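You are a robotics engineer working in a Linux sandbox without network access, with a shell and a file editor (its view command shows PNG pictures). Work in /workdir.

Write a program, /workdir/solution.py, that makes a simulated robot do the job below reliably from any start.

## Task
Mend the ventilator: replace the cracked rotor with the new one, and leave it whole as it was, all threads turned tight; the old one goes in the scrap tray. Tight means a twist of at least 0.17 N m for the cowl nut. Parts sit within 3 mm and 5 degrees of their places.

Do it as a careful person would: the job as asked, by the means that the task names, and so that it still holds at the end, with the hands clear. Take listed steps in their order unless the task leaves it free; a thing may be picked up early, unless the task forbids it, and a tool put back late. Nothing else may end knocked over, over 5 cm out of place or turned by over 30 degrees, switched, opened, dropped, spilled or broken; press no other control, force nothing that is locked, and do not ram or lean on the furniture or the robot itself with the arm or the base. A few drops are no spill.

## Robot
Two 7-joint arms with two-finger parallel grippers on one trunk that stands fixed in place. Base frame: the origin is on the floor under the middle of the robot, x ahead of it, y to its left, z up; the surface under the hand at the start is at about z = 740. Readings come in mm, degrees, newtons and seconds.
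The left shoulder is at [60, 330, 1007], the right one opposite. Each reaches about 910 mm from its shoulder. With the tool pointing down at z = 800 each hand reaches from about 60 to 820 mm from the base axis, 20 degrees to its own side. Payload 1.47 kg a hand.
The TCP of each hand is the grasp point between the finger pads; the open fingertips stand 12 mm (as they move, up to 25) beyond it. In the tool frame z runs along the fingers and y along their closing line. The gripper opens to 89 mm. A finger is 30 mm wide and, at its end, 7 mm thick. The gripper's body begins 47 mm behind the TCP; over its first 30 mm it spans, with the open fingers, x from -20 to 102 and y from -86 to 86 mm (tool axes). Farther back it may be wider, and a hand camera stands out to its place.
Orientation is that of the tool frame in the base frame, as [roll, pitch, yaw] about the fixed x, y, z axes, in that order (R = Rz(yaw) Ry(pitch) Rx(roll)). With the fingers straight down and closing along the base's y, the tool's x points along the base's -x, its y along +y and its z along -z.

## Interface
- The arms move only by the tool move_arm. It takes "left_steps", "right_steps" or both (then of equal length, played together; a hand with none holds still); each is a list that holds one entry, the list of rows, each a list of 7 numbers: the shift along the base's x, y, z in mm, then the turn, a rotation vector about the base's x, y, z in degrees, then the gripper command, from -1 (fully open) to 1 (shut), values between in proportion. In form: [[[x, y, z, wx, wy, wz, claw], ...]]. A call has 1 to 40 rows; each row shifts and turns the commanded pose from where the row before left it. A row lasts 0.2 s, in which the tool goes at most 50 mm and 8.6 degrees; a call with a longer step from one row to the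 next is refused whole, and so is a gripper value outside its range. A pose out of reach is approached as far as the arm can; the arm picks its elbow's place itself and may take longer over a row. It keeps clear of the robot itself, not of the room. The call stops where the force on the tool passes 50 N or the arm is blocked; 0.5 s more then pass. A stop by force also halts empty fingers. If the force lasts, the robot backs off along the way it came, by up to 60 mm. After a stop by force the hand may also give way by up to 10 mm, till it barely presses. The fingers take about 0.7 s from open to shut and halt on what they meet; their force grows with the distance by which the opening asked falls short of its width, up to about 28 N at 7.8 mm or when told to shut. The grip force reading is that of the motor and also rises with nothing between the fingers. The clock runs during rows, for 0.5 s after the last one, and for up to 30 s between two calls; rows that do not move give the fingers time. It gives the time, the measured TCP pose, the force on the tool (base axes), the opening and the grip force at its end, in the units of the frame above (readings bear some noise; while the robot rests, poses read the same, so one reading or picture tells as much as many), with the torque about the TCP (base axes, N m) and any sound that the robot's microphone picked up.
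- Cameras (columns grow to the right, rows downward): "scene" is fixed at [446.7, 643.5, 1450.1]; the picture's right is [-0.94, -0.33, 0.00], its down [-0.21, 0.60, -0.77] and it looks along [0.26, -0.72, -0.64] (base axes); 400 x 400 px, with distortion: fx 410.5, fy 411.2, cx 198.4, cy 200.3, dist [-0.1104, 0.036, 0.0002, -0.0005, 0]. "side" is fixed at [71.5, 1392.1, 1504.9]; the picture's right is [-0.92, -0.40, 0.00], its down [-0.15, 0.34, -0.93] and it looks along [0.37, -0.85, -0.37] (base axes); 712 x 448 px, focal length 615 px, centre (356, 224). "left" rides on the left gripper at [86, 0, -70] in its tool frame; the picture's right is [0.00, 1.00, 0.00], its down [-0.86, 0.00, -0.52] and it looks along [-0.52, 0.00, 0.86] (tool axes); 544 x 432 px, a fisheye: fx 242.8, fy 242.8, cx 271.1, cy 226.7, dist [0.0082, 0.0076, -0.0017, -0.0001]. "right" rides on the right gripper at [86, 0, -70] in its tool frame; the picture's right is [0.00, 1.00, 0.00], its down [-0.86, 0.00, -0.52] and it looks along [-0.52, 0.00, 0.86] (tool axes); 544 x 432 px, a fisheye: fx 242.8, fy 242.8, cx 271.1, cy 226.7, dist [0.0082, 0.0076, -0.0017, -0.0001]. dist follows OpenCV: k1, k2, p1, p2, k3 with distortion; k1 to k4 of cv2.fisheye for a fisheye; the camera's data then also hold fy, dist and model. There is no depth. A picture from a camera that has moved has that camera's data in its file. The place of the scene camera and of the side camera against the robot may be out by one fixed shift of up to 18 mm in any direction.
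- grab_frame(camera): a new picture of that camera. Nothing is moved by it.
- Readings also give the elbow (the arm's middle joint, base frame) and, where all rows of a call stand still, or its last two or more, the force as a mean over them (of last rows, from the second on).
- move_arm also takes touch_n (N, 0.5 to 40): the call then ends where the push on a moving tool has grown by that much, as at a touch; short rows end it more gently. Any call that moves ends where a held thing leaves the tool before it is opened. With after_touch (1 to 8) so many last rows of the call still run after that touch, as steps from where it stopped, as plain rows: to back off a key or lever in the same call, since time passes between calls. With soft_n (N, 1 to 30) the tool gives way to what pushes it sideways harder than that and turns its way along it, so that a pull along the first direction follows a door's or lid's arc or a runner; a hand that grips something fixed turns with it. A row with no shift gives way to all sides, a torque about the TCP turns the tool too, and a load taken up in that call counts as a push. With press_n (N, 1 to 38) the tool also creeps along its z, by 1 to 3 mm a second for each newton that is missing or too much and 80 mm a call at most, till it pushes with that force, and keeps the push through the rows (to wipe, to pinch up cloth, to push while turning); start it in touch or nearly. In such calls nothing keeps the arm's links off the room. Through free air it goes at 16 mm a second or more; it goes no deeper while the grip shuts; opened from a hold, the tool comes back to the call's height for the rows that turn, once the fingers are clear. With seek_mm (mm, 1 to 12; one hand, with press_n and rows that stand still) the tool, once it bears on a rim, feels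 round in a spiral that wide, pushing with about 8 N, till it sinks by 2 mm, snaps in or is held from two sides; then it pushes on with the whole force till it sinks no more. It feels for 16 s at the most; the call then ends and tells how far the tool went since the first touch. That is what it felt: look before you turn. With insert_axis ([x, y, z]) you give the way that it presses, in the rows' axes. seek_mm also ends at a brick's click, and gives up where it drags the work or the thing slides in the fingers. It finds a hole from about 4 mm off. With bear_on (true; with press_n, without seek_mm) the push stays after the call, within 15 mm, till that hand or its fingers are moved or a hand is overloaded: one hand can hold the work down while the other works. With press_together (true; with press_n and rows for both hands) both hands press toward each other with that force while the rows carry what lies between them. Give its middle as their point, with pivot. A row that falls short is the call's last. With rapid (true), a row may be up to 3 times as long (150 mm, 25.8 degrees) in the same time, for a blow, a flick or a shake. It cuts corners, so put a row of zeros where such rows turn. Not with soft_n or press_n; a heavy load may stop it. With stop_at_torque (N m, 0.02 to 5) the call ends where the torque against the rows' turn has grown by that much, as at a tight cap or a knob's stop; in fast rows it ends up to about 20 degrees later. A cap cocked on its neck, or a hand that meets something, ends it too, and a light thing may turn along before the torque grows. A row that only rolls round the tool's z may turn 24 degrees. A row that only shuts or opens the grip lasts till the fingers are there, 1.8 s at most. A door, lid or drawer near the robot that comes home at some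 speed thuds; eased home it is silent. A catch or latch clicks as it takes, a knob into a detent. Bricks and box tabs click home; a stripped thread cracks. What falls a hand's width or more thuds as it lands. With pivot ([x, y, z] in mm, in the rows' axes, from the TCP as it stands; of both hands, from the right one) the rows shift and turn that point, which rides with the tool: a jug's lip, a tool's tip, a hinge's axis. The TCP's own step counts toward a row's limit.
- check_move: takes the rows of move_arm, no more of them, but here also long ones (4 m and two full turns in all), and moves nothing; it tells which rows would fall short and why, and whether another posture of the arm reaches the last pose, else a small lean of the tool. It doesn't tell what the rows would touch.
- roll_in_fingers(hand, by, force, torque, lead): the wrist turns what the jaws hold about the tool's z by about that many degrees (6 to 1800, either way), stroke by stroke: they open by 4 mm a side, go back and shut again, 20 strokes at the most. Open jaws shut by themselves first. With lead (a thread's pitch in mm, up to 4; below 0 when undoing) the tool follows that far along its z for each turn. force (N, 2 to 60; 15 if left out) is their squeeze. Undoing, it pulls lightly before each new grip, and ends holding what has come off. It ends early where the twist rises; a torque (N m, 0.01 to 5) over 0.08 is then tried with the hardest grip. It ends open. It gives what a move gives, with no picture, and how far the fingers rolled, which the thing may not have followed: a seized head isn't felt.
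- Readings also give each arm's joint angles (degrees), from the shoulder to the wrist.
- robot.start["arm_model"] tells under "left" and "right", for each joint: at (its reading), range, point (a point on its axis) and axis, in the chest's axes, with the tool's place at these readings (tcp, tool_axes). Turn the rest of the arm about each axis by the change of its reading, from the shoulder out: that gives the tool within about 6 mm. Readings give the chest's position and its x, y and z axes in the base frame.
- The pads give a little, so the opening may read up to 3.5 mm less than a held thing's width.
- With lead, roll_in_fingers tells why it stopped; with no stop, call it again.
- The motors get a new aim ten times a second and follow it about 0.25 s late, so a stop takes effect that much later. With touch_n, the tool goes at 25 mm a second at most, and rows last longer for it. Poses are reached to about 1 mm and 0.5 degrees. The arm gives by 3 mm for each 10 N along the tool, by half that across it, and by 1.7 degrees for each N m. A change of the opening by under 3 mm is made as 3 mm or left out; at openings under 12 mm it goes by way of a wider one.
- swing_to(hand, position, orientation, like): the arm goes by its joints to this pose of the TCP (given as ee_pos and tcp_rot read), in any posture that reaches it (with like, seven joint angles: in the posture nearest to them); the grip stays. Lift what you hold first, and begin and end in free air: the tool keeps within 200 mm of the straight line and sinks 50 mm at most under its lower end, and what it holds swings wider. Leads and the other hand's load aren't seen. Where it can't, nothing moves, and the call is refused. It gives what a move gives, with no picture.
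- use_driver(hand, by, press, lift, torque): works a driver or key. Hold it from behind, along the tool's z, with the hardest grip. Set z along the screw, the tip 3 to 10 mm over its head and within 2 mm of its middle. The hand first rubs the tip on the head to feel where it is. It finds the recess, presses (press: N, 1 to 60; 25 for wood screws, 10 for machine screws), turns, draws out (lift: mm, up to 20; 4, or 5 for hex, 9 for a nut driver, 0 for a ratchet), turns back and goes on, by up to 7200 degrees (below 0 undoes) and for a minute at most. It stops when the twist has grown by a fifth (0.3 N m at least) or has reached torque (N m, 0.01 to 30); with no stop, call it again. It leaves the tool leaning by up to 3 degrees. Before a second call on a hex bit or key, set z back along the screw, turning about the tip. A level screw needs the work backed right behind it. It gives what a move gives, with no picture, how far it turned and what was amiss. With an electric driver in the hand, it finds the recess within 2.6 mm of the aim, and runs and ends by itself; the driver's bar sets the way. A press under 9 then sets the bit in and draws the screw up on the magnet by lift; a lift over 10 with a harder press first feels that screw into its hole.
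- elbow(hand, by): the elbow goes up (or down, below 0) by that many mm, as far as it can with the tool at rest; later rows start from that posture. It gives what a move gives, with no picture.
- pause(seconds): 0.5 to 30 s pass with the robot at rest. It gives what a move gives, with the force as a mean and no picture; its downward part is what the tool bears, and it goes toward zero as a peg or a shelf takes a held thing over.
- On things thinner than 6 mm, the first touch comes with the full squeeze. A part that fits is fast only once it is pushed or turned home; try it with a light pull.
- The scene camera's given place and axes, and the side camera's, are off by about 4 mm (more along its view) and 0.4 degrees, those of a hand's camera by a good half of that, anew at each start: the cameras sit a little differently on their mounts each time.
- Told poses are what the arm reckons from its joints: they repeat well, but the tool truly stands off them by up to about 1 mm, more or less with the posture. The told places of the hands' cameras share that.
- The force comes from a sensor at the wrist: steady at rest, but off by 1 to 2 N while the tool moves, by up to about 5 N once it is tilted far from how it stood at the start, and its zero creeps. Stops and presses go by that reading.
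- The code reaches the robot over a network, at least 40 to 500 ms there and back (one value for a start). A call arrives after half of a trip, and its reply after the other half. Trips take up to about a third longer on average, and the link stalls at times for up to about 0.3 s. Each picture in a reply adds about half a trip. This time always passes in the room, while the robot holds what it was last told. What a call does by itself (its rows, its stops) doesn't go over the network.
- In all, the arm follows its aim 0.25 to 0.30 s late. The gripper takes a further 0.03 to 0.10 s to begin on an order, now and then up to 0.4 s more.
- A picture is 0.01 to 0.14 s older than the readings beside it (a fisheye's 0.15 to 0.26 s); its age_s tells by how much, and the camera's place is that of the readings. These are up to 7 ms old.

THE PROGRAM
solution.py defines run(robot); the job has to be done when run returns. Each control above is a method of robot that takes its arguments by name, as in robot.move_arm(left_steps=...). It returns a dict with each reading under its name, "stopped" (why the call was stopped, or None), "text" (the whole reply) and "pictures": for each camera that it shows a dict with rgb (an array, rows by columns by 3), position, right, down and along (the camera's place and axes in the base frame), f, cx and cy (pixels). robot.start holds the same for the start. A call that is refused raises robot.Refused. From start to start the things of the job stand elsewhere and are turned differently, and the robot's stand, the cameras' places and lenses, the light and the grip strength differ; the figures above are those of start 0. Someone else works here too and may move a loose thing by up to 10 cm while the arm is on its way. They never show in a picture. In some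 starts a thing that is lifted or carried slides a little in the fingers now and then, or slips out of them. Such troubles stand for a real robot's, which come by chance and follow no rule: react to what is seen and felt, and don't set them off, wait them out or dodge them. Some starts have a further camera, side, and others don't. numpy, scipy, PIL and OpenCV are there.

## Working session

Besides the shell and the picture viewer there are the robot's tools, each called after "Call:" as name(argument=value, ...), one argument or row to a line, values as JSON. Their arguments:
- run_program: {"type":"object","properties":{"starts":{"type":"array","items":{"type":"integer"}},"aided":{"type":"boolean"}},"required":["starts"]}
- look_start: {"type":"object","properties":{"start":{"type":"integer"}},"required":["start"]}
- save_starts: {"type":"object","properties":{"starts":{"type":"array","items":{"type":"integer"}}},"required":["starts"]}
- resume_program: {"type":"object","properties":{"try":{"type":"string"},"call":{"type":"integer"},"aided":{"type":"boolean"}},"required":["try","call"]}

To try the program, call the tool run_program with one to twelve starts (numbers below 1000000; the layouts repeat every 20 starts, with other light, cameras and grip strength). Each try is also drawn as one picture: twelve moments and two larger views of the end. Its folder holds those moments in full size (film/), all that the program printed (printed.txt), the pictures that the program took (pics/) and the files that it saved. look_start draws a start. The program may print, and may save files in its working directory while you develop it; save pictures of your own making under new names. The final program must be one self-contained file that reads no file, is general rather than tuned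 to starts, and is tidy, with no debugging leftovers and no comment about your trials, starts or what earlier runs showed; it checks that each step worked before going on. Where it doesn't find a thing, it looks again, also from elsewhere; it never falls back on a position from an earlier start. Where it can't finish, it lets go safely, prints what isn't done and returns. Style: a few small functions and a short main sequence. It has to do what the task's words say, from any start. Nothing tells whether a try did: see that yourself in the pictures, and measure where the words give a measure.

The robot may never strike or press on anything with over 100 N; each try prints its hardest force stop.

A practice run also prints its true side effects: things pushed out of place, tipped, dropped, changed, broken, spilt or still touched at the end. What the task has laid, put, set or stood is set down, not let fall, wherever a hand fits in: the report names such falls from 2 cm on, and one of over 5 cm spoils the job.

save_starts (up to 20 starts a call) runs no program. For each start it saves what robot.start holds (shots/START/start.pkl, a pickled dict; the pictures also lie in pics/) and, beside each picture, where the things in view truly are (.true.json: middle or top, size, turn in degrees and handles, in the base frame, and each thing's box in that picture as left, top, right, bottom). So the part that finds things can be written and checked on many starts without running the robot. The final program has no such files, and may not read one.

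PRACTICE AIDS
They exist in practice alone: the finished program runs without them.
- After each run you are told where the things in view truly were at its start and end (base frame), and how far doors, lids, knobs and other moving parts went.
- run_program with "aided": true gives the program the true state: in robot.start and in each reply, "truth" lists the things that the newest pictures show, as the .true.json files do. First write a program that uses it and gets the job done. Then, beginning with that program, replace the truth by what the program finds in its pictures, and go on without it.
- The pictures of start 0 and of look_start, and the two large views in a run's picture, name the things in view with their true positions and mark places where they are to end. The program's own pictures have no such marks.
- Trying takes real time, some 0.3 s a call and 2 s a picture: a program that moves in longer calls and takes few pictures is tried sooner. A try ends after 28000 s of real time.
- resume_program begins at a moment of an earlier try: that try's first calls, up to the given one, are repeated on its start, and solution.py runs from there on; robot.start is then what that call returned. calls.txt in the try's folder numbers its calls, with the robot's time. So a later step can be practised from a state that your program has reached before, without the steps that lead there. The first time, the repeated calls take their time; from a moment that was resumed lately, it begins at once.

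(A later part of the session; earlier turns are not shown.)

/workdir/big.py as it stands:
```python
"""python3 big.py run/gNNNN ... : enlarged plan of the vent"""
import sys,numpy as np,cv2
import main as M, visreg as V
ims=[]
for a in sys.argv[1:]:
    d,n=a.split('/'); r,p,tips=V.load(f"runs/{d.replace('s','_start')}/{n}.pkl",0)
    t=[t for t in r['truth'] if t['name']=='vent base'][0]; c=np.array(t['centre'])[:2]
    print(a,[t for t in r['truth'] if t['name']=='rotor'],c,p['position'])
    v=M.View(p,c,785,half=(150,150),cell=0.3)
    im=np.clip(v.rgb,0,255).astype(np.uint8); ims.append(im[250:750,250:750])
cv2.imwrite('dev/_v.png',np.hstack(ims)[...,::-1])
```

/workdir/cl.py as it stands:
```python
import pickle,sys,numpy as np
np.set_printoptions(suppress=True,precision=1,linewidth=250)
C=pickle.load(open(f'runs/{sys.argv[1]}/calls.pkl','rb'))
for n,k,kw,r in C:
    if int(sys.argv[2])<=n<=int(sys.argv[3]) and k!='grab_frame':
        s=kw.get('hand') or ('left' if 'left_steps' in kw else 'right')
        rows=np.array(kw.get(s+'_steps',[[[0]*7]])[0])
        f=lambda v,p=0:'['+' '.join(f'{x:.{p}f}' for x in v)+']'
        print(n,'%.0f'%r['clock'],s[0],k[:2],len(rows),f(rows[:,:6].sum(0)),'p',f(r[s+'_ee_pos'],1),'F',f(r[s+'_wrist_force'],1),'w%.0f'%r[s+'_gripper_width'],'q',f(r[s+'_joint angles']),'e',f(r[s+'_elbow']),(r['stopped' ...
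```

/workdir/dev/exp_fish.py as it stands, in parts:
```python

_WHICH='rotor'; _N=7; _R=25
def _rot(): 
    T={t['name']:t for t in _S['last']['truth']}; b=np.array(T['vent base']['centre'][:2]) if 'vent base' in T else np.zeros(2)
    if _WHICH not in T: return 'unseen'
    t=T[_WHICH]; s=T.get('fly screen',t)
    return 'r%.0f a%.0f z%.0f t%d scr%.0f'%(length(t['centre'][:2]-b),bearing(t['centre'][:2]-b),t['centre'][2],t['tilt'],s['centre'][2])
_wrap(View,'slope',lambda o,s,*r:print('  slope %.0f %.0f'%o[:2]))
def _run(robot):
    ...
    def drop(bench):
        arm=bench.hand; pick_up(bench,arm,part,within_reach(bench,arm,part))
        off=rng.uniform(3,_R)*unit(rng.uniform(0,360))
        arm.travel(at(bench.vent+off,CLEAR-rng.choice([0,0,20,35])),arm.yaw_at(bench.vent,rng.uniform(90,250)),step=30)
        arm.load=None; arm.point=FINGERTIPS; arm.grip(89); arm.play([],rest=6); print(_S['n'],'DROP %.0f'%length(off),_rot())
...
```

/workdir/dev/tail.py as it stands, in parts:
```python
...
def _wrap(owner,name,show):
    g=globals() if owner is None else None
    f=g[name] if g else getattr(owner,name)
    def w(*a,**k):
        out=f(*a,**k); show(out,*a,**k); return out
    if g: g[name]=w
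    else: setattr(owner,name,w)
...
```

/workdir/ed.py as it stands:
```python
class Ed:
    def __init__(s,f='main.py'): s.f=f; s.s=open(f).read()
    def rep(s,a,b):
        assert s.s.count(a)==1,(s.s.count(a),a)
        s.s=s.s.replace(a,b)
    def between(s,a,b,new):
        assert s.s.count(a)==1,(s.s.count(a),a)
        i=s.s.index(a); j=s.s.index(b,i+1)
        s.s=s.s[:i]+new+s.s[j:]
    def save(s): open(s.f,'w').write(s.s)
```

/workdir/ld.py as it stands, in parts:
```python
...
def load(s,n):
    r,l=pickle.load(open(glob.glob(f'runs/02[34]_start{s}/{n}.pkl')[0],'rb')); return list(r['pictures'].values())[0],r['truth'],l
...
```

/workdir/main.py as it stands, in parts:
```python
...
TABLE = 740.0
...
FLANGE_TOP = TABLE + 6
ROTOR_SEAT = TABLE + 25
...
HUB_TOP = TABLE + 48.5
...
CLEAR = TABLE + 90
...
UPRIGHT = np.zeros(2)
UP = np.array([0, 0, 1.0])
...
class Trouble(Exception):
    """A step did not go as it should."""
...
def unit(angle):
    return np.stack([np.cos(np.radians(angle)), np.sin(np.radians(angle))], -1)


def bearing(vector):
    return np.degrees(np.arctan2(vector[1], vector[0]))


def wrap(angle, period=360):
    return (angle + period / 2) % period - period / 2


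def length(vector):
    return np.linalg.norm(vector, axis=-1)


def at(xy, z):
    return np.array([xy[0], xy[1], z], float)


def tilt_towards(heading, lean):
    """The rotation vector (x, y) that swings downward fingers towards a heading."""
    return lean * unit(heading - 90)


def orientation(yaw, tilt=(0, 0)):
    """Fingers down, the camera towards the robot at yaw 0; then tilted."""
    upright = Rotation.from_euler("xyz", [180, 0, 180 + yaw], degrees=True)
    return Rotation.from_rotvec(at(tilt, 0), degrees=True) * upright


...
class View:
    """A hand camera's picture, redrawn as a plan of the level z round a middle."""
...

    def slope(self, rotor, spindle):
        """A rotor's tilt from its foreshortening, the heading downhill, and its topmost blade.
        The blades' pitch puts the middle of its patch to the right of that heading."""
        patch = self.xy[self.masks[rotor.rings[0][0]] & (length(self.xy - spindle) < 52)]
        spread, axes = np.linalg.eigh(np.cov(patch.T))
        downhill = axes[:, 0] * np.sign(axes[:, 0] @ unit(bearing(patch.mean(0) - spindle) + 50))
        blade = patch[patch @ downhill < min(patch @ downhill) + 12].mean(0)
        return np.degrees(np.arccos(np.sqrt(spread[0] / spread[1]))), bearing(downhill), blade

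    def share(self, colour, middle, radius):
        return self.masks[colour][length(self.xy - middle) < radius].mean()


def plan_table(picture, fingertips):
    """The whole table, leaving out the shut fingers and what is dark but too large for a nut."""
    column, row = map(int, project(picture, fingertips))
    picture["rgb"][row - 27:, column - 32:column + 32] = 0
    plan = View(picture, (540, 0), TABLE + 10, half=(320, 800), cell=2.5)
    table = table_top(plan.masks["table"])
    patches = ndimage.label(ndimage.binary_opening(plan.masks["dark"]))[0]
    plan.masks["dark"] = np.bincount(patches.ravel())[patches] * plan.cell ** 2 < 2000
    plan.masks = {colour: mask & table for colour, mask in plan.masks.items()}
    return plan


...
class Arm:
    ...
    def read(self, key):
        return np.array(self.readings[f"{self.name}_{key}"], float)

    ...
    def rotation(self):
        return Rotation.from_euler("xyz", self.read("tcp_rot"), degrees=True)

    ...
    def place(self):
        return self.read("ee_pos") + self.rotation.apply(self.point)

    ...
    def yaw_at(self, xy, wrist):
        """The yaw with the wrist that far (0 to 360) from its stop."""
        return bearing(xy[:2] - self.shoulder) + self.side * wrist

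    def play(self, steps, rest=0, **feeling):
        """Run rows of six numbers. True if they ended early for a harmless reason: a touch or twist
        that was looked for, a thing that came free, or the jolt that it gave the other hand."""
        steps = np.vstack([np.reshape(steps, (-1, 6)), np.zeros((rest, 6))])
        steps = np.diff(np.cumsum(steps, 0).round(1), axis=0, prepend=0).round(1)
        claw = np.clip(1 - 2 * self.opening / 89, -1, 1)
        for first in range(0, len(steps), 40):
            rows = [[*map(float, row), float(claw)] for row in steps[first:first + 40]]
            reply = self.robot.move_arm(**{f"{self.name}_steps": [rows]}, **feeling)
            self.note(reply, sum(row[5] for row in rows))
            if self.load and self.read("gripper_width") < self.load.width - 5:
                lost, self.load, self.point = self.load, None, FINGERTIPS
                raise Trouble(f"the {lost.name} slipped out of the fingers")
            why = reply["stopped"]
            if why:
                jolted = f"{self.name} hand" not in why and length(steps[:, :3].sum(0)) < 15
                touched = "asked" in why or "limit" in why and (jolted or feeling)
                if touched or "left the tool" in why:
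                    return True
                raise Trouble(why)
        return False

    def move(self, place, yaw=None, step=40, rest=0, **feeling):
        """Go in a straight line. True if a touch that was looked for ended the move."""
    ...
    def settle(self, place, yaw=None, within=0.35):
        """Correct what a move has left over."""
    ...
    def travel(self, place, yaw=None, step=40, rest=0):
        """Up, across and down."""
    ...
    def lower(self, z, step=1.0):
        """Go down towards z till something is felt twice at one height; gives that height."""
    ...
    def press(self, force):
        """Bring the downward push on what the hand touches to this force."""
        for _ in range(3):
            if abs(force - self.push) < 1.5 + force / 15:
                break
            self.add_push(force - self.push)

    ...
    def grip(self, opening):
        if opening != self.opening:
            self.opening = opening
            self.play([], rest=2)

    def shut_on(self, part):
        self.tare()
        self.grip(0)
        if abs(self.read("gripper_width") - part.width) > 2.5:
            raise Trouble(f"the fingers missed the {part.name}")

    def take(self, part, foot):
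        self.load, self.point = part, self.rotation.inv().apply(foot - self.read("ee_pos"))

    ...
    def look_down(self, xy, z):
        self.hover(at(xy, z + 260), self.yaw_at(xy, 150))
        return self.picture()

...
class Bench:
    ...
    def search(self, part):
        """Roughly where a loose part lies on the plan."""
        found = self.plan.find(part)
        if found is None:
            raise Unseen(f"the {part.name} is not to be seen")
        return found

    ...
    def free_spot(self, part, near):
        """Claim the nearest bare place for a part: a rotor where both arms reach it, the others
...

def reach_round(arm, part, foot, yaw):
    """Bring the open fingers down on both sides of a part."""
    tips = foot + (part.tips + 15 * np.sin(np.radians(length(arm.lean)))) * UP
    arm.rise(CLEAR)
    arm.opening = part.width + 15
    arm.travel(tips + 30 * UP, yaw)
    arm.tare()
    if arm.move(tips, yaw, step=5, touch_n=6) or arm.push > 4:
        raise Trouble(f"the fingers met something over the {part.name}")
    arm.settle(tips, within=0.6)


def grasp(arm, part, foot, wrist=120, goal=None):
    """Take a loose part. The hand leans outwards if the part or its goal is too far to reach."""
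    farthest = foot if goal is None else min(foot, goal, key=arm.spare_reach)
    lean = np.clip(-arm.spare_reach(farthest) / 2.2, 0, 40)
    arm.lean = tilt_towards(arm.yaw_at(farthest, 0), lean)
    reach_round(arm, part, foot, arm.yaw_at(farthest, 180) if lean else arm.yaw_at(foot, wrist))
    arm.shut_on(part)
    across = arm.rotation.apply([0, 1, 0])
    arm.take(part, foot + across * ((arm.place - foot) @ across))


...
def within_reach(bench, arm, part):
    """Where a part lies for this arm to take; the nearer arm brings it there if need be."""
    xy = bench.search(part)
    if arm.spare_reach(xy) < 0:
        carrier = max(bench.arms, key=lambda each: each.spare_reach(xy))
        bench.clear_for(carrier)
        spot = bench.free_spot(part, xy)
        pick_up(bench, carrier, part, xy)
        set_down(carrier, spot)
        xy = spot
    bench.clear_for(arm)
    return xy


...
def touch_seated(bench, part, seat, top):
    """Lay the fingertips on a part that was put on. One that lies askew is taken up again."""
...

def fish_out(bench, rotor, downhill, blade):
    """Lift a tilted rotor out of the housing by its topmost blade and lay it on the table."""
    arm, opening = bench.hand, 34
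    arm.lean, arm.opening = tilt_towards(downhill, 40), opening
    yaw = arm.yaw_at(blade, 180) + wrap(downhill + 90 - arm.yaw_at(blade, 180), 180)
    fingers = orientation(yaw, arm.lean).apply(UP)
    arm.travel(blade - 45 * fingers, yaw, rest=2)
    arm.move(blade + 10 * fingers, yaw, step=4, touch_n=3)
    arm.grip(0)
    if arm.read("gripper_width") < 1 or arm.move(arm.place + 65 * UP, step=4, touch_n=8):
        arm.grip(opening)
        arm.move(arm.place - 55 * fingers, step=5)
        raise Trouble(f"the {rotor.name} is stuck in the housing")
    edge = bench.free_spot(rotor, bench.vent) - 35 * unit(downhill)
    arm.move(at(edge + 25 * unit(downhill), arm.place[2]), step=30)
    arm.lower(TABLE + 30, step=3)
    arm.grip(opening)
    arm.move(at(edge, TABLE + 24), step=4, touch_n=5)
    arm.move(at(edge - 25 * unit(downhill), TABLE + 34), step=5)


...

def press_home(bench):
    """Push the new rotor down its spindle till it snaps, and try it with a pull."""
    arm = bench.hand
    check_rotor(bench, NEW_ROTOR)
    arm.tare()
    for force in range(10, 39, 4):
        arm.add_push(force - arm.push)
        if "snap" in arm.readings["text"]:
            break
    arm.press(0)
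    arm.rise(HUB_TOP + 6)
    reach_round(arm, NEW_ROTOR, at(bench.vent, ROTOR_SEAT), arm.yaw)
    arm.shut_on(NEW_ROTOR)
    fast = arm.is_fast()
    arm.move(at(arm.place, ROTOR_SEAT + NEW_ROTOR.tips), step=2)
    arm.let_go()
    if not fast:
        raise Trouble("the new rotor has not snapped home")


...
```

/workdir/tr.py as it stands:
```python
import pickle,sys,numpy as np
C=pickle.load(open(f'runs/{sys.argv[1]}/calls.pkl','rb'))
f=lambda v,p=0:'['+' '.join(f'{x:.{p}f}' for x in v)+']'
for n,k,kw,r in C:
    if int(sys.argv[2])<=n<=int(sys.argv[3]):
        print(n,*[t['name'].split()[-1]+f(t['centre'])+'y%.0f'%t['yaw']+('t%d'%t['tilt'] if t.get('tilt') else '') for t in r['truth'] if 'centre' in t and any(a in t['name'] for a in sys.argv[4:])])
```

```bash
cd /workdir && python3 - <<'EOF'
from ed import Ed
e=Ed()
e.between('    def slope(self, rotor, spindle):','    def share(self','''    def patch(self, colour, middle, radius):
        return self.xy[self.masks[colour] & (length(self.xy - middle) < radius)]

''')
e.rep('''def plan_table(picture''','''def rotor_slope(patch):
    """A rotor's tilt and the way downhill, from its foreshortening. The pitched blades look
    broader to the right of that way than to its left."""
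    spread, axes = np.linalg.eigh(np.cov(patch.T))
    level = patch @ axes[:, 1]
    right = axes[:, 1] * np.sign(2 * level.mean() - level.min() - level.max())
    return np.degrees(np.arccos(np.sqrt(spread[0] / spread[1]))), bearing(right) + 90


def plan_table(picture''')
e.rep('''    def play(self, steps''','''    def yaw_along(self, xy, line):
        """The yaw along this line that leaves the wrist farthest from its stops."""
        return self.yaw_at(xy, 180) + wrap(line - self.yaw_at(xy, 180), 180)

    def play(self, steps''')
e.between('def fish_out(','def press_home(','''def fish_out(bench, rotor, blade, downhill):
    """Lift a wedged rotor out of the housing by its topmost blade and lay it on the table."""
    arm, opening = bench.hand, 34
    arm.lean, arm.opening = tilt_towards(downhill, 40), opening
    yaw = arm.yaw_along(blade, downhill + 90)
    fingers = orientation(yaw, arm.lean).apply(UP)
    arm.travel(blade - 45 * fingers, yaw, rest=2)
    arm.move(blade + 10 * fingers, yaw, step=4, touch_n=3)
    arm.grip(0)
    if arm.read("gripper_width") < 1 or arm.move(arm.place + 65 * UP, step=4, touch_n=8):
        arm.grip(opening)
        arm.move(arm.place - 55 * fingers, step=5)
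        raise Trouble(f"the {rotor.name} is stuck in the housing")
    edge = bench.free_spot(rotor, bench.vent) - 35 * unit(downhill)
    arm.move(at(edge + 25 * unit(downhill), arm.place[2]), step=30)
    arm.lower(TABLE + 30, step=3)
    arm.grip(opening)
    arm.move(at(edge, TABLE + 24), step=4, touch_n=5)
    arm.move(at(edge - 25 * unit(downhill), TABLE + 34), step=5)


def take_off_rim(arm, rotor, hub, tilt, downhill):
    """Take a rotor that leans on the screen's rim by its hub, the hand leaning with it."""
    arm.lean, arm.opening = tilt_towards(downhill, -tilt), rotor.width + 15
    arm.travel(at(hub, CLEAR), arm.yaw_along(hub, downhill))
    arm.lower(ROTOR_SEAT + 10, step=1.5)
    arm.shut_on(rotor)
    arm.take(rotor, arm.place + rotor.tips * arm.rotation.apply(UP))
    arm.move(arm.place + 30 * UP, step=4)
    arm.lean = UPRIGHT


def check_rotor(bench, rotor):
    """See and feel that a rotor sits on the spindle; one that fell in beside it is taken out."""
    arm, level = bench.hand, HUB_TOP + 8
    view = View(arm.look_down(bench.vent, FLANGE_TOP), bench.vent, level)
    middle = view.middle(rotor, bench.vent)
    patch = view.patch(rotor.rings[0][0], middle, rotor.radius + 3)
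    tilt, downhill = rotor_slope(patch)
    if tilt < 17 and length(middle - bench.vent) < 7:
        return touch_seated(bench, rotor, ROTOR_SEAT, HUB_TOP)
    depth = patch @ unit(downhill)
    blade = patch[depth < depth.min() + 12].mean(0)
    if length(blade - bench.vent) < 33:
        fish_out(bench, rotor, at(blade, level), downhill)
    else:
        take_off_rim(arm, rotor, middle + tilt / 4 * unit(downhill), tilt, downhill)
    raise Trouble(f"the {rotor.name} lay tilted in the housing")


''')
e.rep('''    if arm.move(tips, yaw, step=5, touch_n=6) or arm.push > 4:
        raise Trouble(f"the fingers met something over the {part.name}")
    arm.settle(tips, within=0.6)
''','''    if not arm.move(tips, yaw, step=5, touch_n=6) and arm.push < 4:
        return arm.settle(tips, within=0.6)
    arm.press(0)
    if arm.place[2] - tips[2] > slack:
        raise Trouble(f"the fingers met something over the {part.name}")
''')
e.rep('''def reach_round(arm, part, foot, yaw):
    """Bring the open fingers down on both sides of a part."""''','''def reach_round(arm, part, foot, yaw, slack=0):
    """Bring the open fingers down on both sides of a part; they may stop short by the slack."""''')
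e.rep('''    reach_round(arm, part, foot, arm.yaw_at(farthest, 180) if lean else arm.yaw_at(foot, wrist))
''','''    yaw = arm.yaw_at(farthest, 180) if lean else arm.yaw_at(foot, wrist)
    reach_round(arm, part, foot, yaw, slack=7)
''')
e.save()
e=Ed('dev/exp_fish.py')
e.rep("_wrap(View,'slope',lambda o,s,*r:print('  slope %.0f %.0f'%o[:2]))","_wrap(None,'rotor_slope',lambda o,s,*r:print('  slope %.0f %.0f'%o[:2],end=' '))")
e.rep('_N=7; _R=25','_N=9; _R=35')
e.save()
EOF
cat main.py dev/tail.py dev/exp_fish.py > solution.py
```

```text
(no output)
```

Call:
resume_program(
  try="038_start236",
  call=365,
  aided=true,
)

```text
start 236: the program ran to its end; ended at 896 s after 179 calls; force stops 0; side effects: none; picture: runs/040_start236/film.png
truly, at the start (base frame, mm): vent base middle [526.0, 158.0, 771.0], turned -60.0 degrees; fly screen middle [526.0, 158.0, 768.0], turned -60.0 degrees; vent cowl middle [526.0, 158.0, 795.0], turned -60.0 degrees; rotor middle [414.0, -102.0, 751.0], turned -147.0 degrees; cowl nut middle [494.0, 214.0, 803.0], turned -60.0 degrees; cowl nut middle [559.0, 103.0, 803.0], turned -60.0 degrees; scrap top [565.0, -95.0, 744.0], turned -93.0 degrees; scrap tray middle [565.0, -95.0, 757.0], turned -93.0 degrees
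truly, at the end (base frame, mm): vent base middle [558.0, 164.0, 771.0], turned -62.0 degrees; fly screen middle [415.0, 77.0, 762.0], turned -61.0 degrees; vent cowl middle [564.0, 397.0, 759.0], turned -56.0 degrees; rotor middle [426.0, 76.0, 751.0], turned 149.0 degrees; cowl nut middle [402.0, 260.0, 747.0], turned -178.0 degrees; cowl nut middle [480.0, 310.0, 747.0], turned -177.0 degrees; cracked rotor middle [564.0, -95.0, 755.0], turned -57.0 degrees; scrap top [565.0, -95.0, 744.0], turned -93.0 degrees; scrap tray middle [565.0, -95.0, 757.0], turned -93.0 degrees; vent leaflet middle [903.0, 302.0, 873.0], turned -81.0 degrees
  slope 25 83 20 clear: the new rotor lay tilted in the housing
  -> True r161 a-124 z751 t0 scr768
51 DROP 24 r12 a-24 z782 t27 scr768
  slope 25 123 63 clear: the new rotor lay tilted in the housing
  -> True r169 a-126 z751 t0 scr779
93 DROP 24 r24 a30 z773 t7 scr779
  slope 14 193 103 clear: the new rotor lay tilted in the housing
  -> True r151 a-122 z751 t0 scr779
132 DROP 7 r19 a-12 z778 t38 scr779
  slope 38 15 148 clear: the new rotor lay tilted in the housing
155 clear: the cowl is not where it was
161 clear: the cowl is not where it was
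167 clear: the cowl is not where it was
173 clear: the cowl is not where it was
179 clear: the cowl is not where it was
  -> False r159 a-146 z751 t0 scr762
```

Call:
resume_program(
  try="039_start193",
  call=344,
  aided=true,
)

```text
start 193: the program ran to its end; ended at 1034 s after 299 calls; force stops 0; side effects: none; picture: runs/041_start193/film.png
truly, at the start (base frame, mm): vent base middle [552.0, 177.0, 771.0], turned -128.0 degrees; fly screen middle [552.0, 177.0, 768.0], turned -128.0 degrees; vent cowl middle [552.0, 177.0, 795.0], turned -128.0 degrees; rotor middle [430.0, -100.0, 751.0], turned -104.0 degrees; cowl nut middle [591.0, 228.0, 803.0], turned -128.0 degrees; cowl nut middle [512.0, 127.0, 803.0], turned -128.0 degrees; scrap top [595.0, -110.0, 744.0], turned -90.0 degrees; scrap tray middle [595.0, -110.0, 757.0], turned -90.0 degrees
truly, at the end (base frame, mm): vent base middle [585.0, 163.0, 771.0], turned -77.0 degrees; fly screen middle [519.0, 72.0, 766.0], turned 12.0 degrees; vent cowl middle [566.0, 396.0, 759.0], turned -59.0 degrees; rotor middle [408.0, -56.0, 751.0], turned 85.0 degrees; cowl nut middle [408.0, 250.0, 747.0], turned 180.0 degrees; cowl nut middle [473.0, 316.0, 747.0], turned 178.0 degrees; cracked rotor middle [596.0, -110.0, 755.0], turned -59.0 degrees; scrap top [595.0, -110.0, 744.0], turned -90.0 degrees; vent leaflet middle [862.0, 168.0, 873.0], turned -94.0 degrees; scrap tray middle [595.0, -110.0, 757.0], turned -90.0 degrees
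  slope 25 111 20 clear: the new rotor lay tilted in the housing
  -> True r160 a-115 z751 t0 scr768
48 DROP 10 r12 a-171 z785 t26 scr768
  slope 20 2 59 clear: the new rotor lay tilted in the housing
  -> True r160 a-179 z751 t0 scr768
89 DROP 11 r12 a132 z784 t27 scr768
  slope 20 -80 100 clear: the new rotor lay tilted in the housing
  -> True r157 a180 z751 t0 scr768
128 DROP 29 r12 a24 z782 t28 scr768
  slope 25 159 139 clear: the new rotor lay tilted in the housing
  -> True r161 a-113 z751 t0 scr768
168 DROP 27 r12 a-125 z786 t25 scr768
  slope 19 27 180 clear: the new rotor lay tilted in the housing
  -> True r161 a-129 z751 t0 scr768
209 DROP 4 r21 a-155 z774 t50 scr768
  slope 50 204 226 clear: the new rotor lay tilted in the housing
  -> True r177 a-169 z751 t0 scr768
250 DROP 34 r14 a-126 z783 t28 scr768
  slope 21 9 262 clear: the new rotor lay tilted in the housing
267 clear: the new rotor found no footing
281 clear: the cowl is not where it was
287 clear: the cowl is not where it was
293 clear: the cowl is not where it was
299 clear: the cowl is not where it was
  -> False r282 a-129 z751 t0 scr766
```

```bash
cd /workdir && python3 tr.py 040_start236 57 68 rotor screen base | sed 's/rotor\[56[0-9] -9.*//'; python3 cl.py 040_start236 58 68 | cut -c1-100; python3 tr.py 041_start193 257 266 rotor screen base| sed 's/rotor\[59[0-9] -1.*//'; python3 - <<'EOF'
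import pickle
C=pickle.load(open('/workdir/runs/040_start236/calls.pkl','rb'))
for n in (57,70): print([t for t in C[n][3]['truth'] if t['name'] in('fly screen',)])
EOF
ls runs/040_start236 | grep "g00[5-8]" | tr '\n' ' '
```

```text
57 base[530 159 771]y-60 screen[532 158 768]y-60 rotor[541 154 782]y49t27 
58 base[530 159 771]y-60 screen[532 158 768]y-60 rotor[541 154 782]y49t27 
59 base[530 159 771]y-60 screen[532 158 769]y-60 rotor[541 155 782]y48t27 
60 base[530 159 771]y-60 screen[532 158 769]y-60 rotor[542 154 782]y48t27 
61 base[530 159 771]y-60 screen[532 158 769]y-60 rotor[542 154 782]y48t26 
62 base[530 157 771]y-60 screen[532 157 770]y-60t2 rotor[542 154 781]y49t25 
63 base[535 159 771]y-60 screen[534 159 780]y-60t6 rotor[542 154 811]y49t25 
64 base[544 161 771]y-61 screen[571 171 779]y-53t12 rotor[545 150 841]y50 
65 base[544 161 771]y-61 screen[571 171 779]y-53t12 rotor[443 24 840]y48 
66 base[544 161 771]y-61 screen[571 171 779]y-53t12 rotor[443 25 796]y48 
67 base[544 161 771]y-61 screen[571 171 779]y-53t12 rotor[443 25 763]y48 
68 base[544 161 771]y-61 screen[571 171 779]y-53t12 rotor[444 25 752]y48 
58 709 l mo 4 [61 -60 -84 -20 -15 -7] p [535.9 165.6 852.2] F [-1.0 0.9 0.8] w39 q [10 8 7 134 40 24
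59 716 l mo 37 [0 0 -55 0 0 0] p [536.8 165.2 803.4] F [-1.1 1.4 0.7] w39 q [8 15 10 134 48 18 -85] 
60 717 l mo 5 [0 0 -6 0 0 0] p [536.5 165.6 802.2] F [-1.1 1.0 0.7] w39 q [8 15 10 134 49 18 -85] e 
61 719 l mo 4 [0 0 -5 0 0 0] p [536.5 165.6 802.1] F [-1.2 1.2 0.8] w39 q [8 15 10 134 49 18 -85] e 
62 720 l mo 2 [0 0 0 0 0 0] p [536.0 165.2 802.6] F [-2.0 0.6 2.9] w24 q [8 15 10 134 49 18 -85] e [
63 722 l mo 8 [-0 -0 30 0 -0 0] p [535.6 165.3 832.5] F [-1.6 0.9 -0.1] w24 q [9 10 8 135 43 20 -79]
64 724 l mo 4 [9 -14 36 21 14 0] p [545.0 152.4 868.4] F [-1.1 0.3 0.3] w24 q [22 16 -2 114 0 50 -37
65 726 l mo 6 [-102 -125 0 -0 -0 0] p [442.4 26.9 867.4] F [-0.9 -0.2 -0.5] w23 q [33 11 6 121 -1 48
66 727 l mo 3 [0 1 -44 -0 -0 0] p [442.3 27.8 823.8] F [-0.6 0.1 0.5] w23 q [33 15 6 124 -2 41 -17] 
67 729 l mo 7 [0 -0 -33 0 0 0] p [442.3 27.7 790.8] F [-0.6 0.2 -0.1] w23 q [33 19 5 124 -3 36 -16] 
68 732 l mo 27 [0 0 -40 0 0 0] p [442.8 27.1 779.5] F [-1.0 0.4 0.4] w23 q [33 21 5 124 -3 35 -16] e
257 base[590 177 771]y-74 screen[590 176 768]y-100 rotor[582 166 783]y86t28 
258 base[590 177 771]y-74 screen[590 176 768]y-100 rotor[582 166 783]y86t28 
259 base[590 177 771]y-74 screen[590 175 768]y-100 rotor[582 166 782]y86t28 
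260 base[590 177 771]y-74 screen[590 175 768]y-100 rotor[582 166 782]y86t28 
261 base[590 176 771]y-74 screen[589 174 768]y-96 rotor[583 164 782]y87t28 
262 base[588 169 771]y-74 screen[589 171 780]y-97t10 rotor[582 165 813]y87t28 
263 base[585 164 771]y-77 screen[587 162 793]y-95t23 rotor[578 164 841]y85t7 
264 base[585 163 771]y-77 screen[519 73 766]y12t4 rotor[493 50 842]y85t8 
265 base[585 163 771]y-77 screen[519 73 766]y12t4 rotor[493 49 797]y85t8 
266 base[585 163 771]y-77 screen[519 72 766]y12t4 rotor[493 49 795]y85t10 
[{'name': 'fly screen', 'centre': [532.0, 158.0, 768.0], 'size': [107.0, 107.0, 45.0], 'yaw': -60.0, 'tilt': 0, 'foot_top_z': [746.0, 791.0]}]
[{'name': 'fly screen', 'centre': [571.0, 171.0, 779.0], 'size': [107.0, 107.0, 45.0], 'yaw': -53.0, 'tilt': 12, 'foot_top_z': [743.0, 814.0]}]
g0053.pkl g0055.pkl g0056.pkl g0057.pkl g0073.pkl g0075.pkl g0076.pkl g0078.pkl g0080.pkl g0082.pkl g0083.pkl g0085.pkl 
```

```bash
cd /workdir && python3 - <<'EOF'
from ed import Ed
e=Ed()
e.rep('''    """Take a rotor that leans on the screen's rim by its hub, the hand leaning with it."""''','''    """Take a rotor that leans on the screen's rim by its hub. It is drawn away from the rim as it
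    rises, or it would lift the loose screen."""''')
e.rep('''    arm.move(arm.place + 30 * UP, step=4)
''','''    arm.move(arm.place + at(14 * unit(downhill), 12), step=2)
    arm.move(arm.place + 35 * UP, step=4)
''')
e.save()
EOF
cat main.py dev/tail.py dev/exp_fish.py > solution.py
```

```text
(no output)
```

Call:
resume_program(
  try="040_start236",
  call=416,
  aided=true,
)

```text
start 236: the program ran to its end; ended at 1229 s after 353 calls; force stops 0; side effects: none; picture: runs/042_start236/film.png
truly, at the start (base frame, mm): vent base middle [526.0, 158.0, 771.0], turned -60.0 degrees; fly screen middle [526.0, 158.0, 768.0], turned -60.0 degrees; vent cowl middle [526.0, 158.0, 795.0], turned -60.0 degrees; rotor middle [414.0, -102.0, 751.0], turned -147.0 degrees; cowl nut middle [494.0, 214.0, 803.0], turned -60.0 degrees; cowl nut middle [559.0, 103.0, 803.0], turned -60.0 degrees; scrap top [565.0, -95.0, 744.0], turned -93.0 degrees; scrap tray middle [565.0, -95.0, 757.0], turned -93.0 degrees
truly, at the end (base frame, mm): vent base middle [522.0, 177.0, 771.0], turned -63.0 degrees; fly screen middle [520.0, 177.0, 768.0], turned -60.0 degrees; vent cowl middle [564.0, 397.0, 759.0], turned -56.0 degrees; rotor middle [498.0, 151.0, 780.0], turned 140.0 degrees; cowl nut middle [402.0, 260.0, 747.0], turned -178.0 degrees; cowl nut middle [480.0, 310.0, 747.0], turned -177.0 degrees; cracked rotor middle [564.0, -95.0, 755.0], turned -57.0 degrees; scrap top [565.0, -95.0, 744.0], turned -93.0 degrees; scrap tray middle [565.0, -95.0, 757.0], turned -93.0 degrees
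  slope 25 122 21 clear: the new rotor lay tilted in the housing
  -> True r163 a-121 z751 t0 scr768
50 DROP 24 r13 a-27 z782 t28 scr768
  slope 25 112 62 clear: the new rotor lay tilted in the housing
  -> True r162 a-123 z751 t0 scr768
90 DROP 24 r13 a23 z784 t25 scr768
  slope 20 187 102 clear: the new rotor lay tilted in the housing
  -> True r153 a-134 z751 t0 scr768
131 DROP 7 r18 a71 z779 t35 scr768
  slope 38 97 143 clear: the new rotor is stuck in the housing
  slope 48 108 159 clear: the new rotor lay tilted in the housing
  -> True r166 a-127 z751 t0 scr768
182 DROP 30 r13 a0 z782 t28 scr768
  slope 25 129 195 clear: the new rotor lay tilted in the housing
  -> True r161 a-116 z751 t0 scr768
224 DROP 34 r11 a-80 z783 t27 scr768
  slope 24 75 236 clear: the new rotor lay tilted in the housing
  -> True r163 a-123 z751 t0 scr768
264 DROP 16 r10 a101 z785 t26 scr768
  slope 21 -69 278 clear: the new rotor lay tilted in the housing
  -> True r158 a-129 z751 t0 scr768
307 DROP 8 r35 a-133 z780 t95 scr768
312 clear: the new rotor is not to be seen
  -> True r35 a-133 z780 t95 scr768
324 drop: the new rotor is not to be seen
331 drop: the new rotor is not where it was
336 drop: the new rotor is not to be seen
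341 drop: the new rotor is not to be seen
346 drop: the new rotor is not to be seen
353 drop: the new rotor is not where it was
```

Call:
resume_program(
  try="041_start193",
  call=594,
  aided=true,
)

```text
start 193: the program ran to its end; ended at 1642 s after 453 calls; force stops 0; side effects: none; picture: runs/043_start193/film.png
truly, at the start (base frame, mm): vent base middle [552.0, 177.0, 771.0], turned -128.0 degrees; fly screen middle [552.0, 177.0, 768.0], turned -128.0 degrees; vent cowl middle [552.0, 177.0, 795.0], turned -128.0 degrees; rotor middle [430.0, -100.0, 751.0], turned -104.0 degrees; cowl nut middle [591.0, 228.0, 803.0], turned -128.0 degrees; cowl nut middle [512.0, 127.0, 803.0], turned -128.0 degrees; scrap top [595.0, -110.0, 744.0], turned -90.0 degrees; scrap tray middle [595.0, -110.0, 757.0], turned -90.0 degrees
truly, at the end (base frame, mm): vent base middle [615.0, 192.0, 771.0], turned -78.0 degrees; fly screen middle [616.0, 193.0, 768.0], turned -101.0 degrees; vent cowl middle [566.0, 396.0, 759.0], turned -59.0 degrees; rotor middle [594.0, 189.0, 773.0], turned -48.0 degrees; cowl nut middle [408.0, 250.0, 747.0], turned 180.0 degrees; cowl nut middle [473.0, 316.0, 747.0], turned 178.0 degrees; cracked rotor middle [596.0, -110.0, 755.0], turned -59.0 degrees; scrap top [595.0, -110.0, 744.0], turned -90.0 degrees; vent leaflet middle [862.0, 168.0, 873.0], turned -94.0 degrees; scrap tray middle [595.0, -110.0, 757.0], turned -90.0 degrees
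  slope 48 -54 26 clear: the new rotor lay tilted in the housing
  -> True r157 a-169 z751 t0 scr768
50 DROP 12 r17 a-100 z780 t34 scr768
  slope 39 267 62 clear: the new rotor is stuck in the housing
  slope 39 269 78 clear: the new rotor lay tilted in the housing
  -> True r161 a-174 z751 t0 scr768
99 DROP 29 r12 a35 z785 t25 scr768
  slope 19 196 112 clear: the new rotor lay tilted in the housing
  -> True r149 a178 z751 t0 scr768
141 DROP 16 r13 a-18 z784 t26 scr769
  slope 23 117 154 clear: the new rotor lay tilted in the housing
  -> True r155 a180 z751 t0 scr768
184 DROP 34 r12 a55 z784 t25 scr768
  slope 19 217 196 clear: the new rotor lay tilted in the housing
  -> True r154 a177 z751 t0 scr768
224 drop: the fingers missed the new rotor
241 DROP 28 r11 a-135 z785 t26 scr768
  slope 22 60 254 clear: the new rotor lay tilted in the housing
  -> True r166 a-156 z751 t0 scr768
283 DROP 20 r11 a-5 z783 t26 scr768
  slope 21 153 295 clear: the new rotor lay tilted in the housing
  -> True r151 a-173 z751 t0 scr768
328 DROP 31 r12 a-9 z782 t27 scr768
  slope 23 126 340 clear: the new rotor lay tilted in the housing
  -> True r157 a-178 z751 t0 scr768
369 DROP 4 r21 a-172 z773 t51 scr768
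  slope 50 199 382 clear: the new rotor is stuck in the housing
  slope 50 199 397 clear: the new rotor is stuck in the housing
  slope 50 198 412 clear: the new rotor is stuck in the housing
  slope 50 199 423 clear: the new rotor is stuck in the housing
  slope 49 200 438 clear: the new rotor is stuck in the housing
  slope 50 197 453 clear: the new rotor is stuck in the housing
  -> False r21 a-172 z773 t51 scr768
```

```bash
cd /workdir && python3 cl.py 043_start193 376 382 90| cut -c1-200;  python3 cl.py 043_start193 57 62 90| cut -c1-200; python3 cl.py 042_start236 138 143 90| cut -c1-200; python3 big.py 043s193/g0375 043s193/g0056 042s236/g0312 | cut -c1-10
```

```text
378 1547 l mo 11 [106 -34 -87 -22 35 -25] p [640.0 224.7 866.2] F [0.1 -0.2 -0.4] w34 q [4 70 3 24 11 115 -58] e [352 308 1059] 
379 1549 l mo 16 [-14 -19 -59 -6 6 -4] p [632.0 218.0 844.3] F [0.0 -0.5 -0.1] w34 q [1 72 15 26 2 114 -57] e [354 310 1052] 
380 1551 l mo 2 [0 0 0 0 0 0] p [631.8 217.7 844.0] F [0.0 -0.5 -0.3] w0 q [1 72 15 26 2 114 -57] e [354 310 1052] 
381 1552 l mo 2 [0 0 0 0 0 0] p [631.8 217.7 844.0] F [0.0 -0.5 -0.4] w34 q [1 72 15 26 2 114 -57] e [354 310 1052] 
382 1553 l mo 12 [35 12 41 -2 5 0] p [632.1 217.9 844.6] F [0.1 -0.4 -0.6] w34 q [2 73 15 24 2 115 -57] e [354 309 1046] 
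58 1058 l mo 13 [61 -4 -86 -39 16 39] p [634.0 233.8 849.6] F [1.0 -0.1 -0.1] w34 q [-1 33 -3 96 46 65 -33] e [264 338 1224] 
59 1061 l mo 14 [-2 -35 -42 -0 0 -0] p [633.3 212.2 823.9] F [0.8 -0.3 1.0] w34 q [-0 35 -2 97 48 61 -34] e [272 332 1216] nd): the force on the tool changed by as much as was asked; the 
60 1062 l mo 2 [0 0 0 0 0 0] p [633.2 212.5 823.5] F [0.9 0.0 -0.1] w0 q [-0 35 -2 97 48 61 -34] e [272 332 1216] 
61 1064 l mo 2 [0 0 0 0 0 0] p [633.3 212.4 823.9] F [1.0 -0.3 1.0] w34 q [-0 35 -2 97 48 61 -34] e [272 332 1216] 
62 1067 l mo 12 [2 35 42 -0 0 -0] p [634.9 248.0 865.3] F [0.8 -0.5 -0.1] w34 q [-3 33 -3 95 45 68 -32] e [261 344 1226] 
139 914 l mo 15 [70 -122 -86 42 -14 52] p [537.2 111.0 850.0] F [-1.2 -2.5 0.0] w34 q [37 40 -1 83 -27 87 53] e [241 192 1199] 
140 916 l mo 14 [-5 35 -42 0 0 0] p [534.0 133.2 823.2] F [-0.8 -2.6 0.0] w34 q [36 39 -1 89 -28 83 54] e [243 198 1201] nd): the force on the tool changed by as much as was asked; the 
141 918 l mo 2 [0 0 0 0 0 0] p [534.1 133.0 823.2] F [-0.8 -2.5 0.1] w0 q [36 39 -1 89 -28 83 54] e [243 198 1201] 
142 919 l mo 2 [0 0 0 0 0 0] p [534.0 133.0 823.2] F [-0.9 -2.7 0.1] w34 q [36 39 -1 89 -28 83 54] e [243 198 1201] 
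143 922 l mo 12 [4 -35 42 -0 0 0] p [538.3 98.0 865.0] F [-1.3 -2.3 0.1] w34 q [38 41 -1 79 -27 91 52] e [242 186 1194] 
043s193/g0
043s193/g0
042s236/g0
```

View /workdir/dev/_v.png

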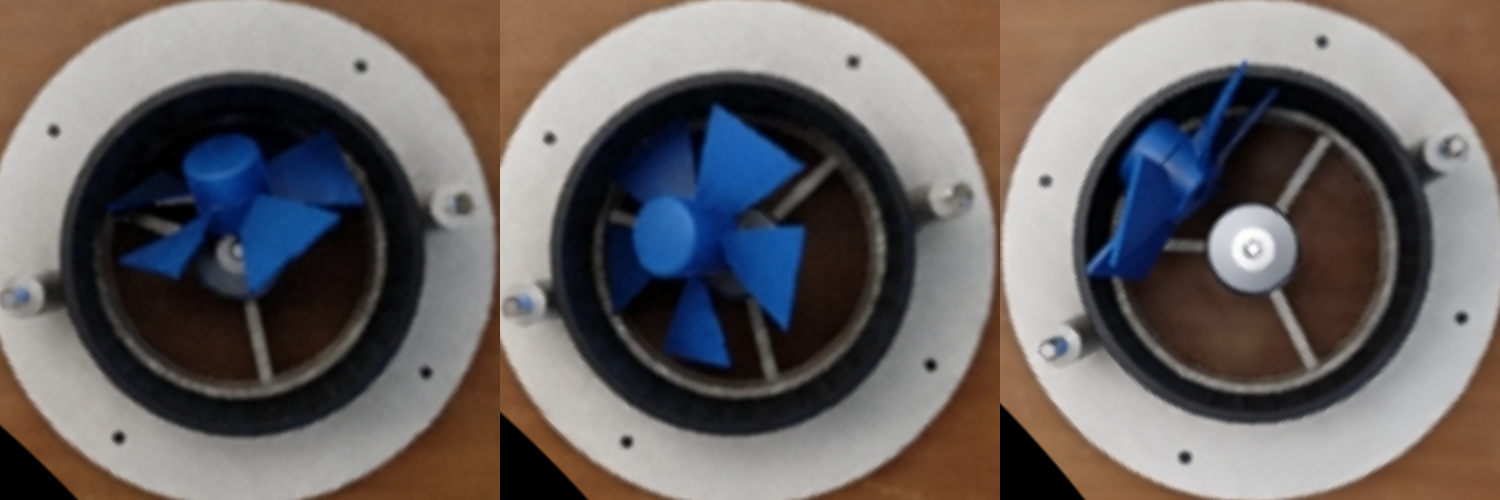

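```bash
cd /workdir && python3 - <<'EOF'
from ed import Ed
e=Ed()
e.between('def fish_out(','def press_home(','''def fish_out(bench, rotor, blade, downhill):
    """Lift a wedged rotor out of the housing by its topmost blade and lay it on the table."""
    arm, opening = bench.hand, 32
    arm.lean, arm.opening = tilt_towards(downhill, 25), opening
    yaw = arm.yaw_along(blade, downhill + 90)
    fingers = orientation(yaw, arm.lean).apply(UP)
    arm.travel(blade - 45 * fingers, yaw, rest=2)
    arm.move(blade + 10 * fingers, yaw, step=4, touch_n=3)
    arm.grip(0)
    if arm.read("gripper_width") < 1 or arm.move(arm.place + 70 * UP, step=4, touch_n=8):
        arm.grip(opening)
        arm.move(arm.place - 55 * fingers, step=5)
        raise Trouble(f"the {rotor.name} is stuck in the housing")
    edge = bench.free_spot(rotor, bench.vent - [150, 0]) - 35 * unit(downhill)
    arm.lean = tilt_towards(downhill, 40)
    arm.move(at(edge + 25 * unit(downhill), arm.place[2]), step=30)
    arm.lower(TABLE + 30, step=3)
    arm.grip(opening)
    arm.move(at(edge, TABLE + 24), step=4, touch_n=5)
    arm.move(at(edge - 25 * unit(downhill), TABLE + 34), step=5)


def take_by_hub(bench, rotor, middle, tilt, downhill):
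    """Take up a tilted rotor, drawing it inwards as it rises so that it leaves the screen be."""
    arm = bench.hand
    arm.lean, arm.opening = tilt_towards(downhill, -min(tilt, 25)), rotor.width + 15
    arm.travel(at(middle + tilt / 4 * unit(downhill), CLEAR), arm.yaw_along(middle, downhill))
    arm.lower(ROTOR_SEAT + 10, step=1.5)
    arm.shut_on(rotor)
    arm.take(rotor, arm.place + rotor.tips * arm.rotation.apply(UP))
    arm.move(arm.place + at(bench.vent - middle, 12), step=2)
    arm.move(arm.place + 35 * UP, step=4)
    arm.lean = UPRIGHT


def check_rotor(bench, rotor):
    """See and feel that a rotor sits on the spindle; one that fell in beside it is taken out."""
    level = HUB_TOP + 8
    view = View(bench.hand.look_down(bench.vent, FLANGE_TOP), bench.vent, level)
    middle = view.middle(rotor, bench.vent)
    patch = view.patch(rotor.rings[0][0], middle, rotor.radius + 3)
    tilt, downhill = rotor_slope(patch)
    if tilt < 17 and length(middle - bench.vent) < 7:
        return touch_seated(bench, rotor, ROTOR_SEAT, HUB_TOP)
    depth = patch @ unit(downhill)
    blade = patch[depth < depth.min() + 12].mean(0)
    if length(blade - bench.vent) < 16:
        fish_out(bench, rotor, at(blade, level), downhill)
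    else:
        take_by_hub(bench, rotor, middle, tilt, downhill)
    raise Trouble(f"the {rotor.name} lay tilted in the housing")


''')
e.save()
e=Ed('dev/exp_fish.py')
e.rep('_N=9; _R=35','_N=10; _R=12')
e.rep("rng.uniform(3,_R)","rng.uniform(1,_R)")
e.rep("[0,0,20,35]","[0,25,45,50]")
e.rep("bench.search(part)\n","bench.search(part)\n        if 'z751' not in _rot(): raise Trouble('no')\n")
e.save()
EOF
sed -i 's/print(_S\[.n.\],f"{title}: {str(trouble)\[:80\]}")/print(_S["n"],f"{title}: {str(trouble)[:80]}".replace("the new rotor","").replace(" in the housing",""))/' dev/tail.py
cat main.py dev/tail.py dev/exp_fish.py > solution.py
```

```text
(no output)
```

Call:
resume_program(
  try="043_start193",
  call=963,
  aided=true,
)

```text
start 193: the program ran to its end; ended at 1579 s after 39 calls; force stops 0; side effects: none; picture: runs/044_start193/film.png
truly, at the start (base frame, mm): vent base middle [552.0, 177.0, 771.0], turned -128.0 degrees; fly screen middle [552.0, 177.0, 768.0], turned -128.0 degrees; vent cowl middle [552.0, 177.0, 795.0], turned -128.0 degrees; rotor middle [430.0, -100.0, 751.0], turned -104.0 degrees; cowl nut middle [591.0, 228.0, 803.0], turned -128.0 degrees; cowl nut middle [512.0, 127.0, 803.0], turned -128.0 degrees; scrap top [595.0, -110.0, 744.0], turned -90.0 degrees; scrap tray middle [595.0, -110.0, 757.0], turned -90.0 degrees
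truly, at the end (base frame, mm): vent base middle [626.0, 198.0, 771.0], turned -79.0 degrees; fly screen middle [659.0, 211.0, 778.0], turned -108.0 degrees; vent cowl middle [566.0, 396.0, 759.0], turned -59.0 degrees; rotor middle [678.0, 220.0, 769.0], turned -91.0 degrees; cowl nut middle [408.0, 250.0, 747.0], turned 180.0 degrees; cowl nut middle [473.0, 316.0, 747.0], turned 178.0 degrees; cracked rotor middle [596.0, -110.0, 755.0], turned -59.0 degrees; scrap top [595.0, -110.0, 744.0], turned -90.0 degrees; vent leaflet middle [862.0, 168.0, 873.0], turned -94.0 degrees; scrap tray middle [595.0, -110.0, 757.0], turned -90.0 degrees
14 clear: no
19 clear: no
24 clear: no
29 clear: no
34 clear: no
39 clear: no
  -> False r56 a23 z769 t147 scr778
```

Call:
resume_program(
  try="042_start236",
  call=547,
  aided=true,
)

```text
start 236: the program ran to its end; ended at 1508 s after 384 calls; force stops 0; side effects: none; picture: runs/045_start236/film.png
truly, at the start (base frame, mm): vent base middle [526.0, 158.0, 771.0], turned -60.0 degrees; fly screen middle [526.0, 158.0, 768.0], turned -60.0 degrees; vent cowl middle [526.0, 158.0, 795.0], turned -60.0 degrees; rotor middle [414.0, -102.0, 751.0], turned -147.0 degrees; cowl nut middle [494.0, 214.0, 803.0], turned -60.0 degrees; cowl nut middle [559.0, 103.0, 803.0], turned -60.0 degrees; scrap top [565.0, -95.0, 744.0], turned -93.0 degrees; scrap tray middle [565.0, -95.0, 757.0], turned -93.0 degrees
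truly, at the end (base frame, mm): vent base middle [485.0, 185.0, 771.0], turned -70.0 degrees; fly screen middle [484.0, 184.0, 768.0], turned -47.0 degrees; vent cowl middle [564.0, 397.0, 759.0], turned -56.0 degrees; rotor middle [405.0, 50.0, 751.0], turned 131.0 degrees; cowl nut middle [402.0, 260.0, 747.0], turned -178.0 degrees; cowl nut middle [480.0, 310.0, 747.0], turned -177.0 degrees; cracked rotor middle [564.0, -95.0, 755.0], turned -57.0 degrees; scrap top [565.0, -95.0, 744.0], turned -93.0 degrees; scrap tray middle [565.0, -95.0, 757.0], turned -93.0 degrees
  -> True r160 a-126 z751 t0 scr768
30 DROP 8 r17 a-114 z779 t35 scr768
  slope 36 262 47 clear:  lay tilted
  -> True r169 a-129 z751 t0 scr768
70 DROP 11 r11 a142 z787 t36 scr768
  slope 34 56 85 clear:  lay tilted
  -> True r158 a-125 z751 t0 scr768
117 DROP 6 r21 a73 z774 t51 scr768
  slope 50 80 134 clear:  lay tilted
  -> True r165 a-134 z751 t0 scr768
155 DROP 10 r12 a-42 z784 t26 scr768
  slope 21 123 167 clear:  lay tilted
  -> True r159 a-122 z751 t0 scr768
196 DROP 11 r13 a63 z782 t28 scr768
  slope 23 198 209 clear:  lay tilted
  -> True r149 a-127 z751 t0 scr768
239 DROP 2 r21 a-39 z779 t73 scr768
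  slope 63 -41 256 clear:  lay tilted
  -> True r157 a-132 z751 t0 scr768
279 DROP 3 r22 a124 z774 t55 scr768
  slope 53 118 296 clear:  lay tilted
  -> True r168 a-124 z751 t0 scr777
318 DROP 9 r16 a-4 z776 t9 scr781
  slope 10 -47 331 clear:  lay tilted
  -> True r153 a-120 z751 t0 scr776
362 DROP 5 r22 a3 z773 t52 scr768
  slope 49 16 378 clear:  lay tilted
  -> True r157 a-121 z751 t0 scr768
```

```bash
cd /workdir && python3 tr.py 045_start236 287 292 rotor screen base | sed 's/rotor\[56[0-9] -9.*//'; python3 cl.py 045_start236 287 292 | cut -c1-90; python3 tr.py 045_start236 125 129 rotor screen base | sed 's/rotor\[56[0-9] -9.*//';  python3 tr.py 044_start193 1 1 rotor screen base; ls runs/045_start236 | grep "g0\(28\|30\)" | tr '\n' ' '; python3 big.py 045s236/g0285 045s236/g0301 | cut -c1-10
```

```text
287 base[505 189 771]y-65 screen[505 191 768]y-65 rotor[493 207 774]y30t55 
288 base[505 189 771]y-65 screen[505 191 768]y-65 rotor[493 207 774]y30t55 
289 base[506 185 771]y-65 screen[506 186 768]y-65 rotor[496 204 778]y17t66 
290 base[501 186 771]y-65 screen[495 188 777]y-64t10 rotor[494 204 841]y17t68 
291 base[501 186 771]y-65 screen[495 188 777]y-64t10 rotor[401 65 845]y20t54 
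292 base[501 186 771]y-65 screen[495 188 777]y-64t10 rotor[401 66 777]y20t53 
287 1350 l mo 15 [77 -90 -76 30 -3 73] p [524.9 163.0 860.1] F [-1.1 -1.2 0.1] w32 q [18 2
288 1353 l mo 14 [-11 21 -51 -0 -0 0] p [512.8 184.5 809.5] F [-1.0 -1.5 0.1] w32 q [16 28
289 1354 l mo 2 [0 0 0 0 0 0] p [515.2 182.8 816.1] F [-0.9 -1.9 10.5] w5 q [16 28 10 105 
290 1359 l mo 18 [0 0 70 0 0 0] p [513.3 184.0 879.5] F [-0.9 -1.5 -0.2] w4 q [16 22 10 10
291 1361 l mo 6 [-89 -147 -3 13 7 -0] p [424.1 37.4 875.7] F [-0.9 -2.3 -0.1] w4 q [33 38 
292 1366 l mo 29 [0 0 -87 0 0 0] p [424.4 37.5 807.5] F [-0.9 -2.4 0.3] w5 q [33 43 15 84 
125 base[517 193 771]y-61 screen[516 194 768]y-61 rotor[523 213 774]y141t51 
126 base[517 193 771]y-61 screen[516 194 768]y-61 rotor[523 213 774]y141t51 
127 base[517 190 771]y-63 screen[516 191 768]y-63 rotor[525 211 776]y136t60 
128 base[515 188 771]y-65 screen[514 189 768]y-64 rotor[522 209 840]y140t66 
129 base[515 188 771]y-65 screen[514 189 768]y-64 rotor[410 86 844]y134t51 
1 base[626 198 771]y-79 screen[659 211 778]y-108t11 rotor[678 220 769]y-91t147 rotor[596 -110 755]y-59
g0282.pkl g0284.pkl g0285.pkl g0286.pkl g0301.pkl g0302.pkl g0304.pkl g0306.pkl g0307.pkl g0309.pkl 045s236/g0
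045s236/g0
```

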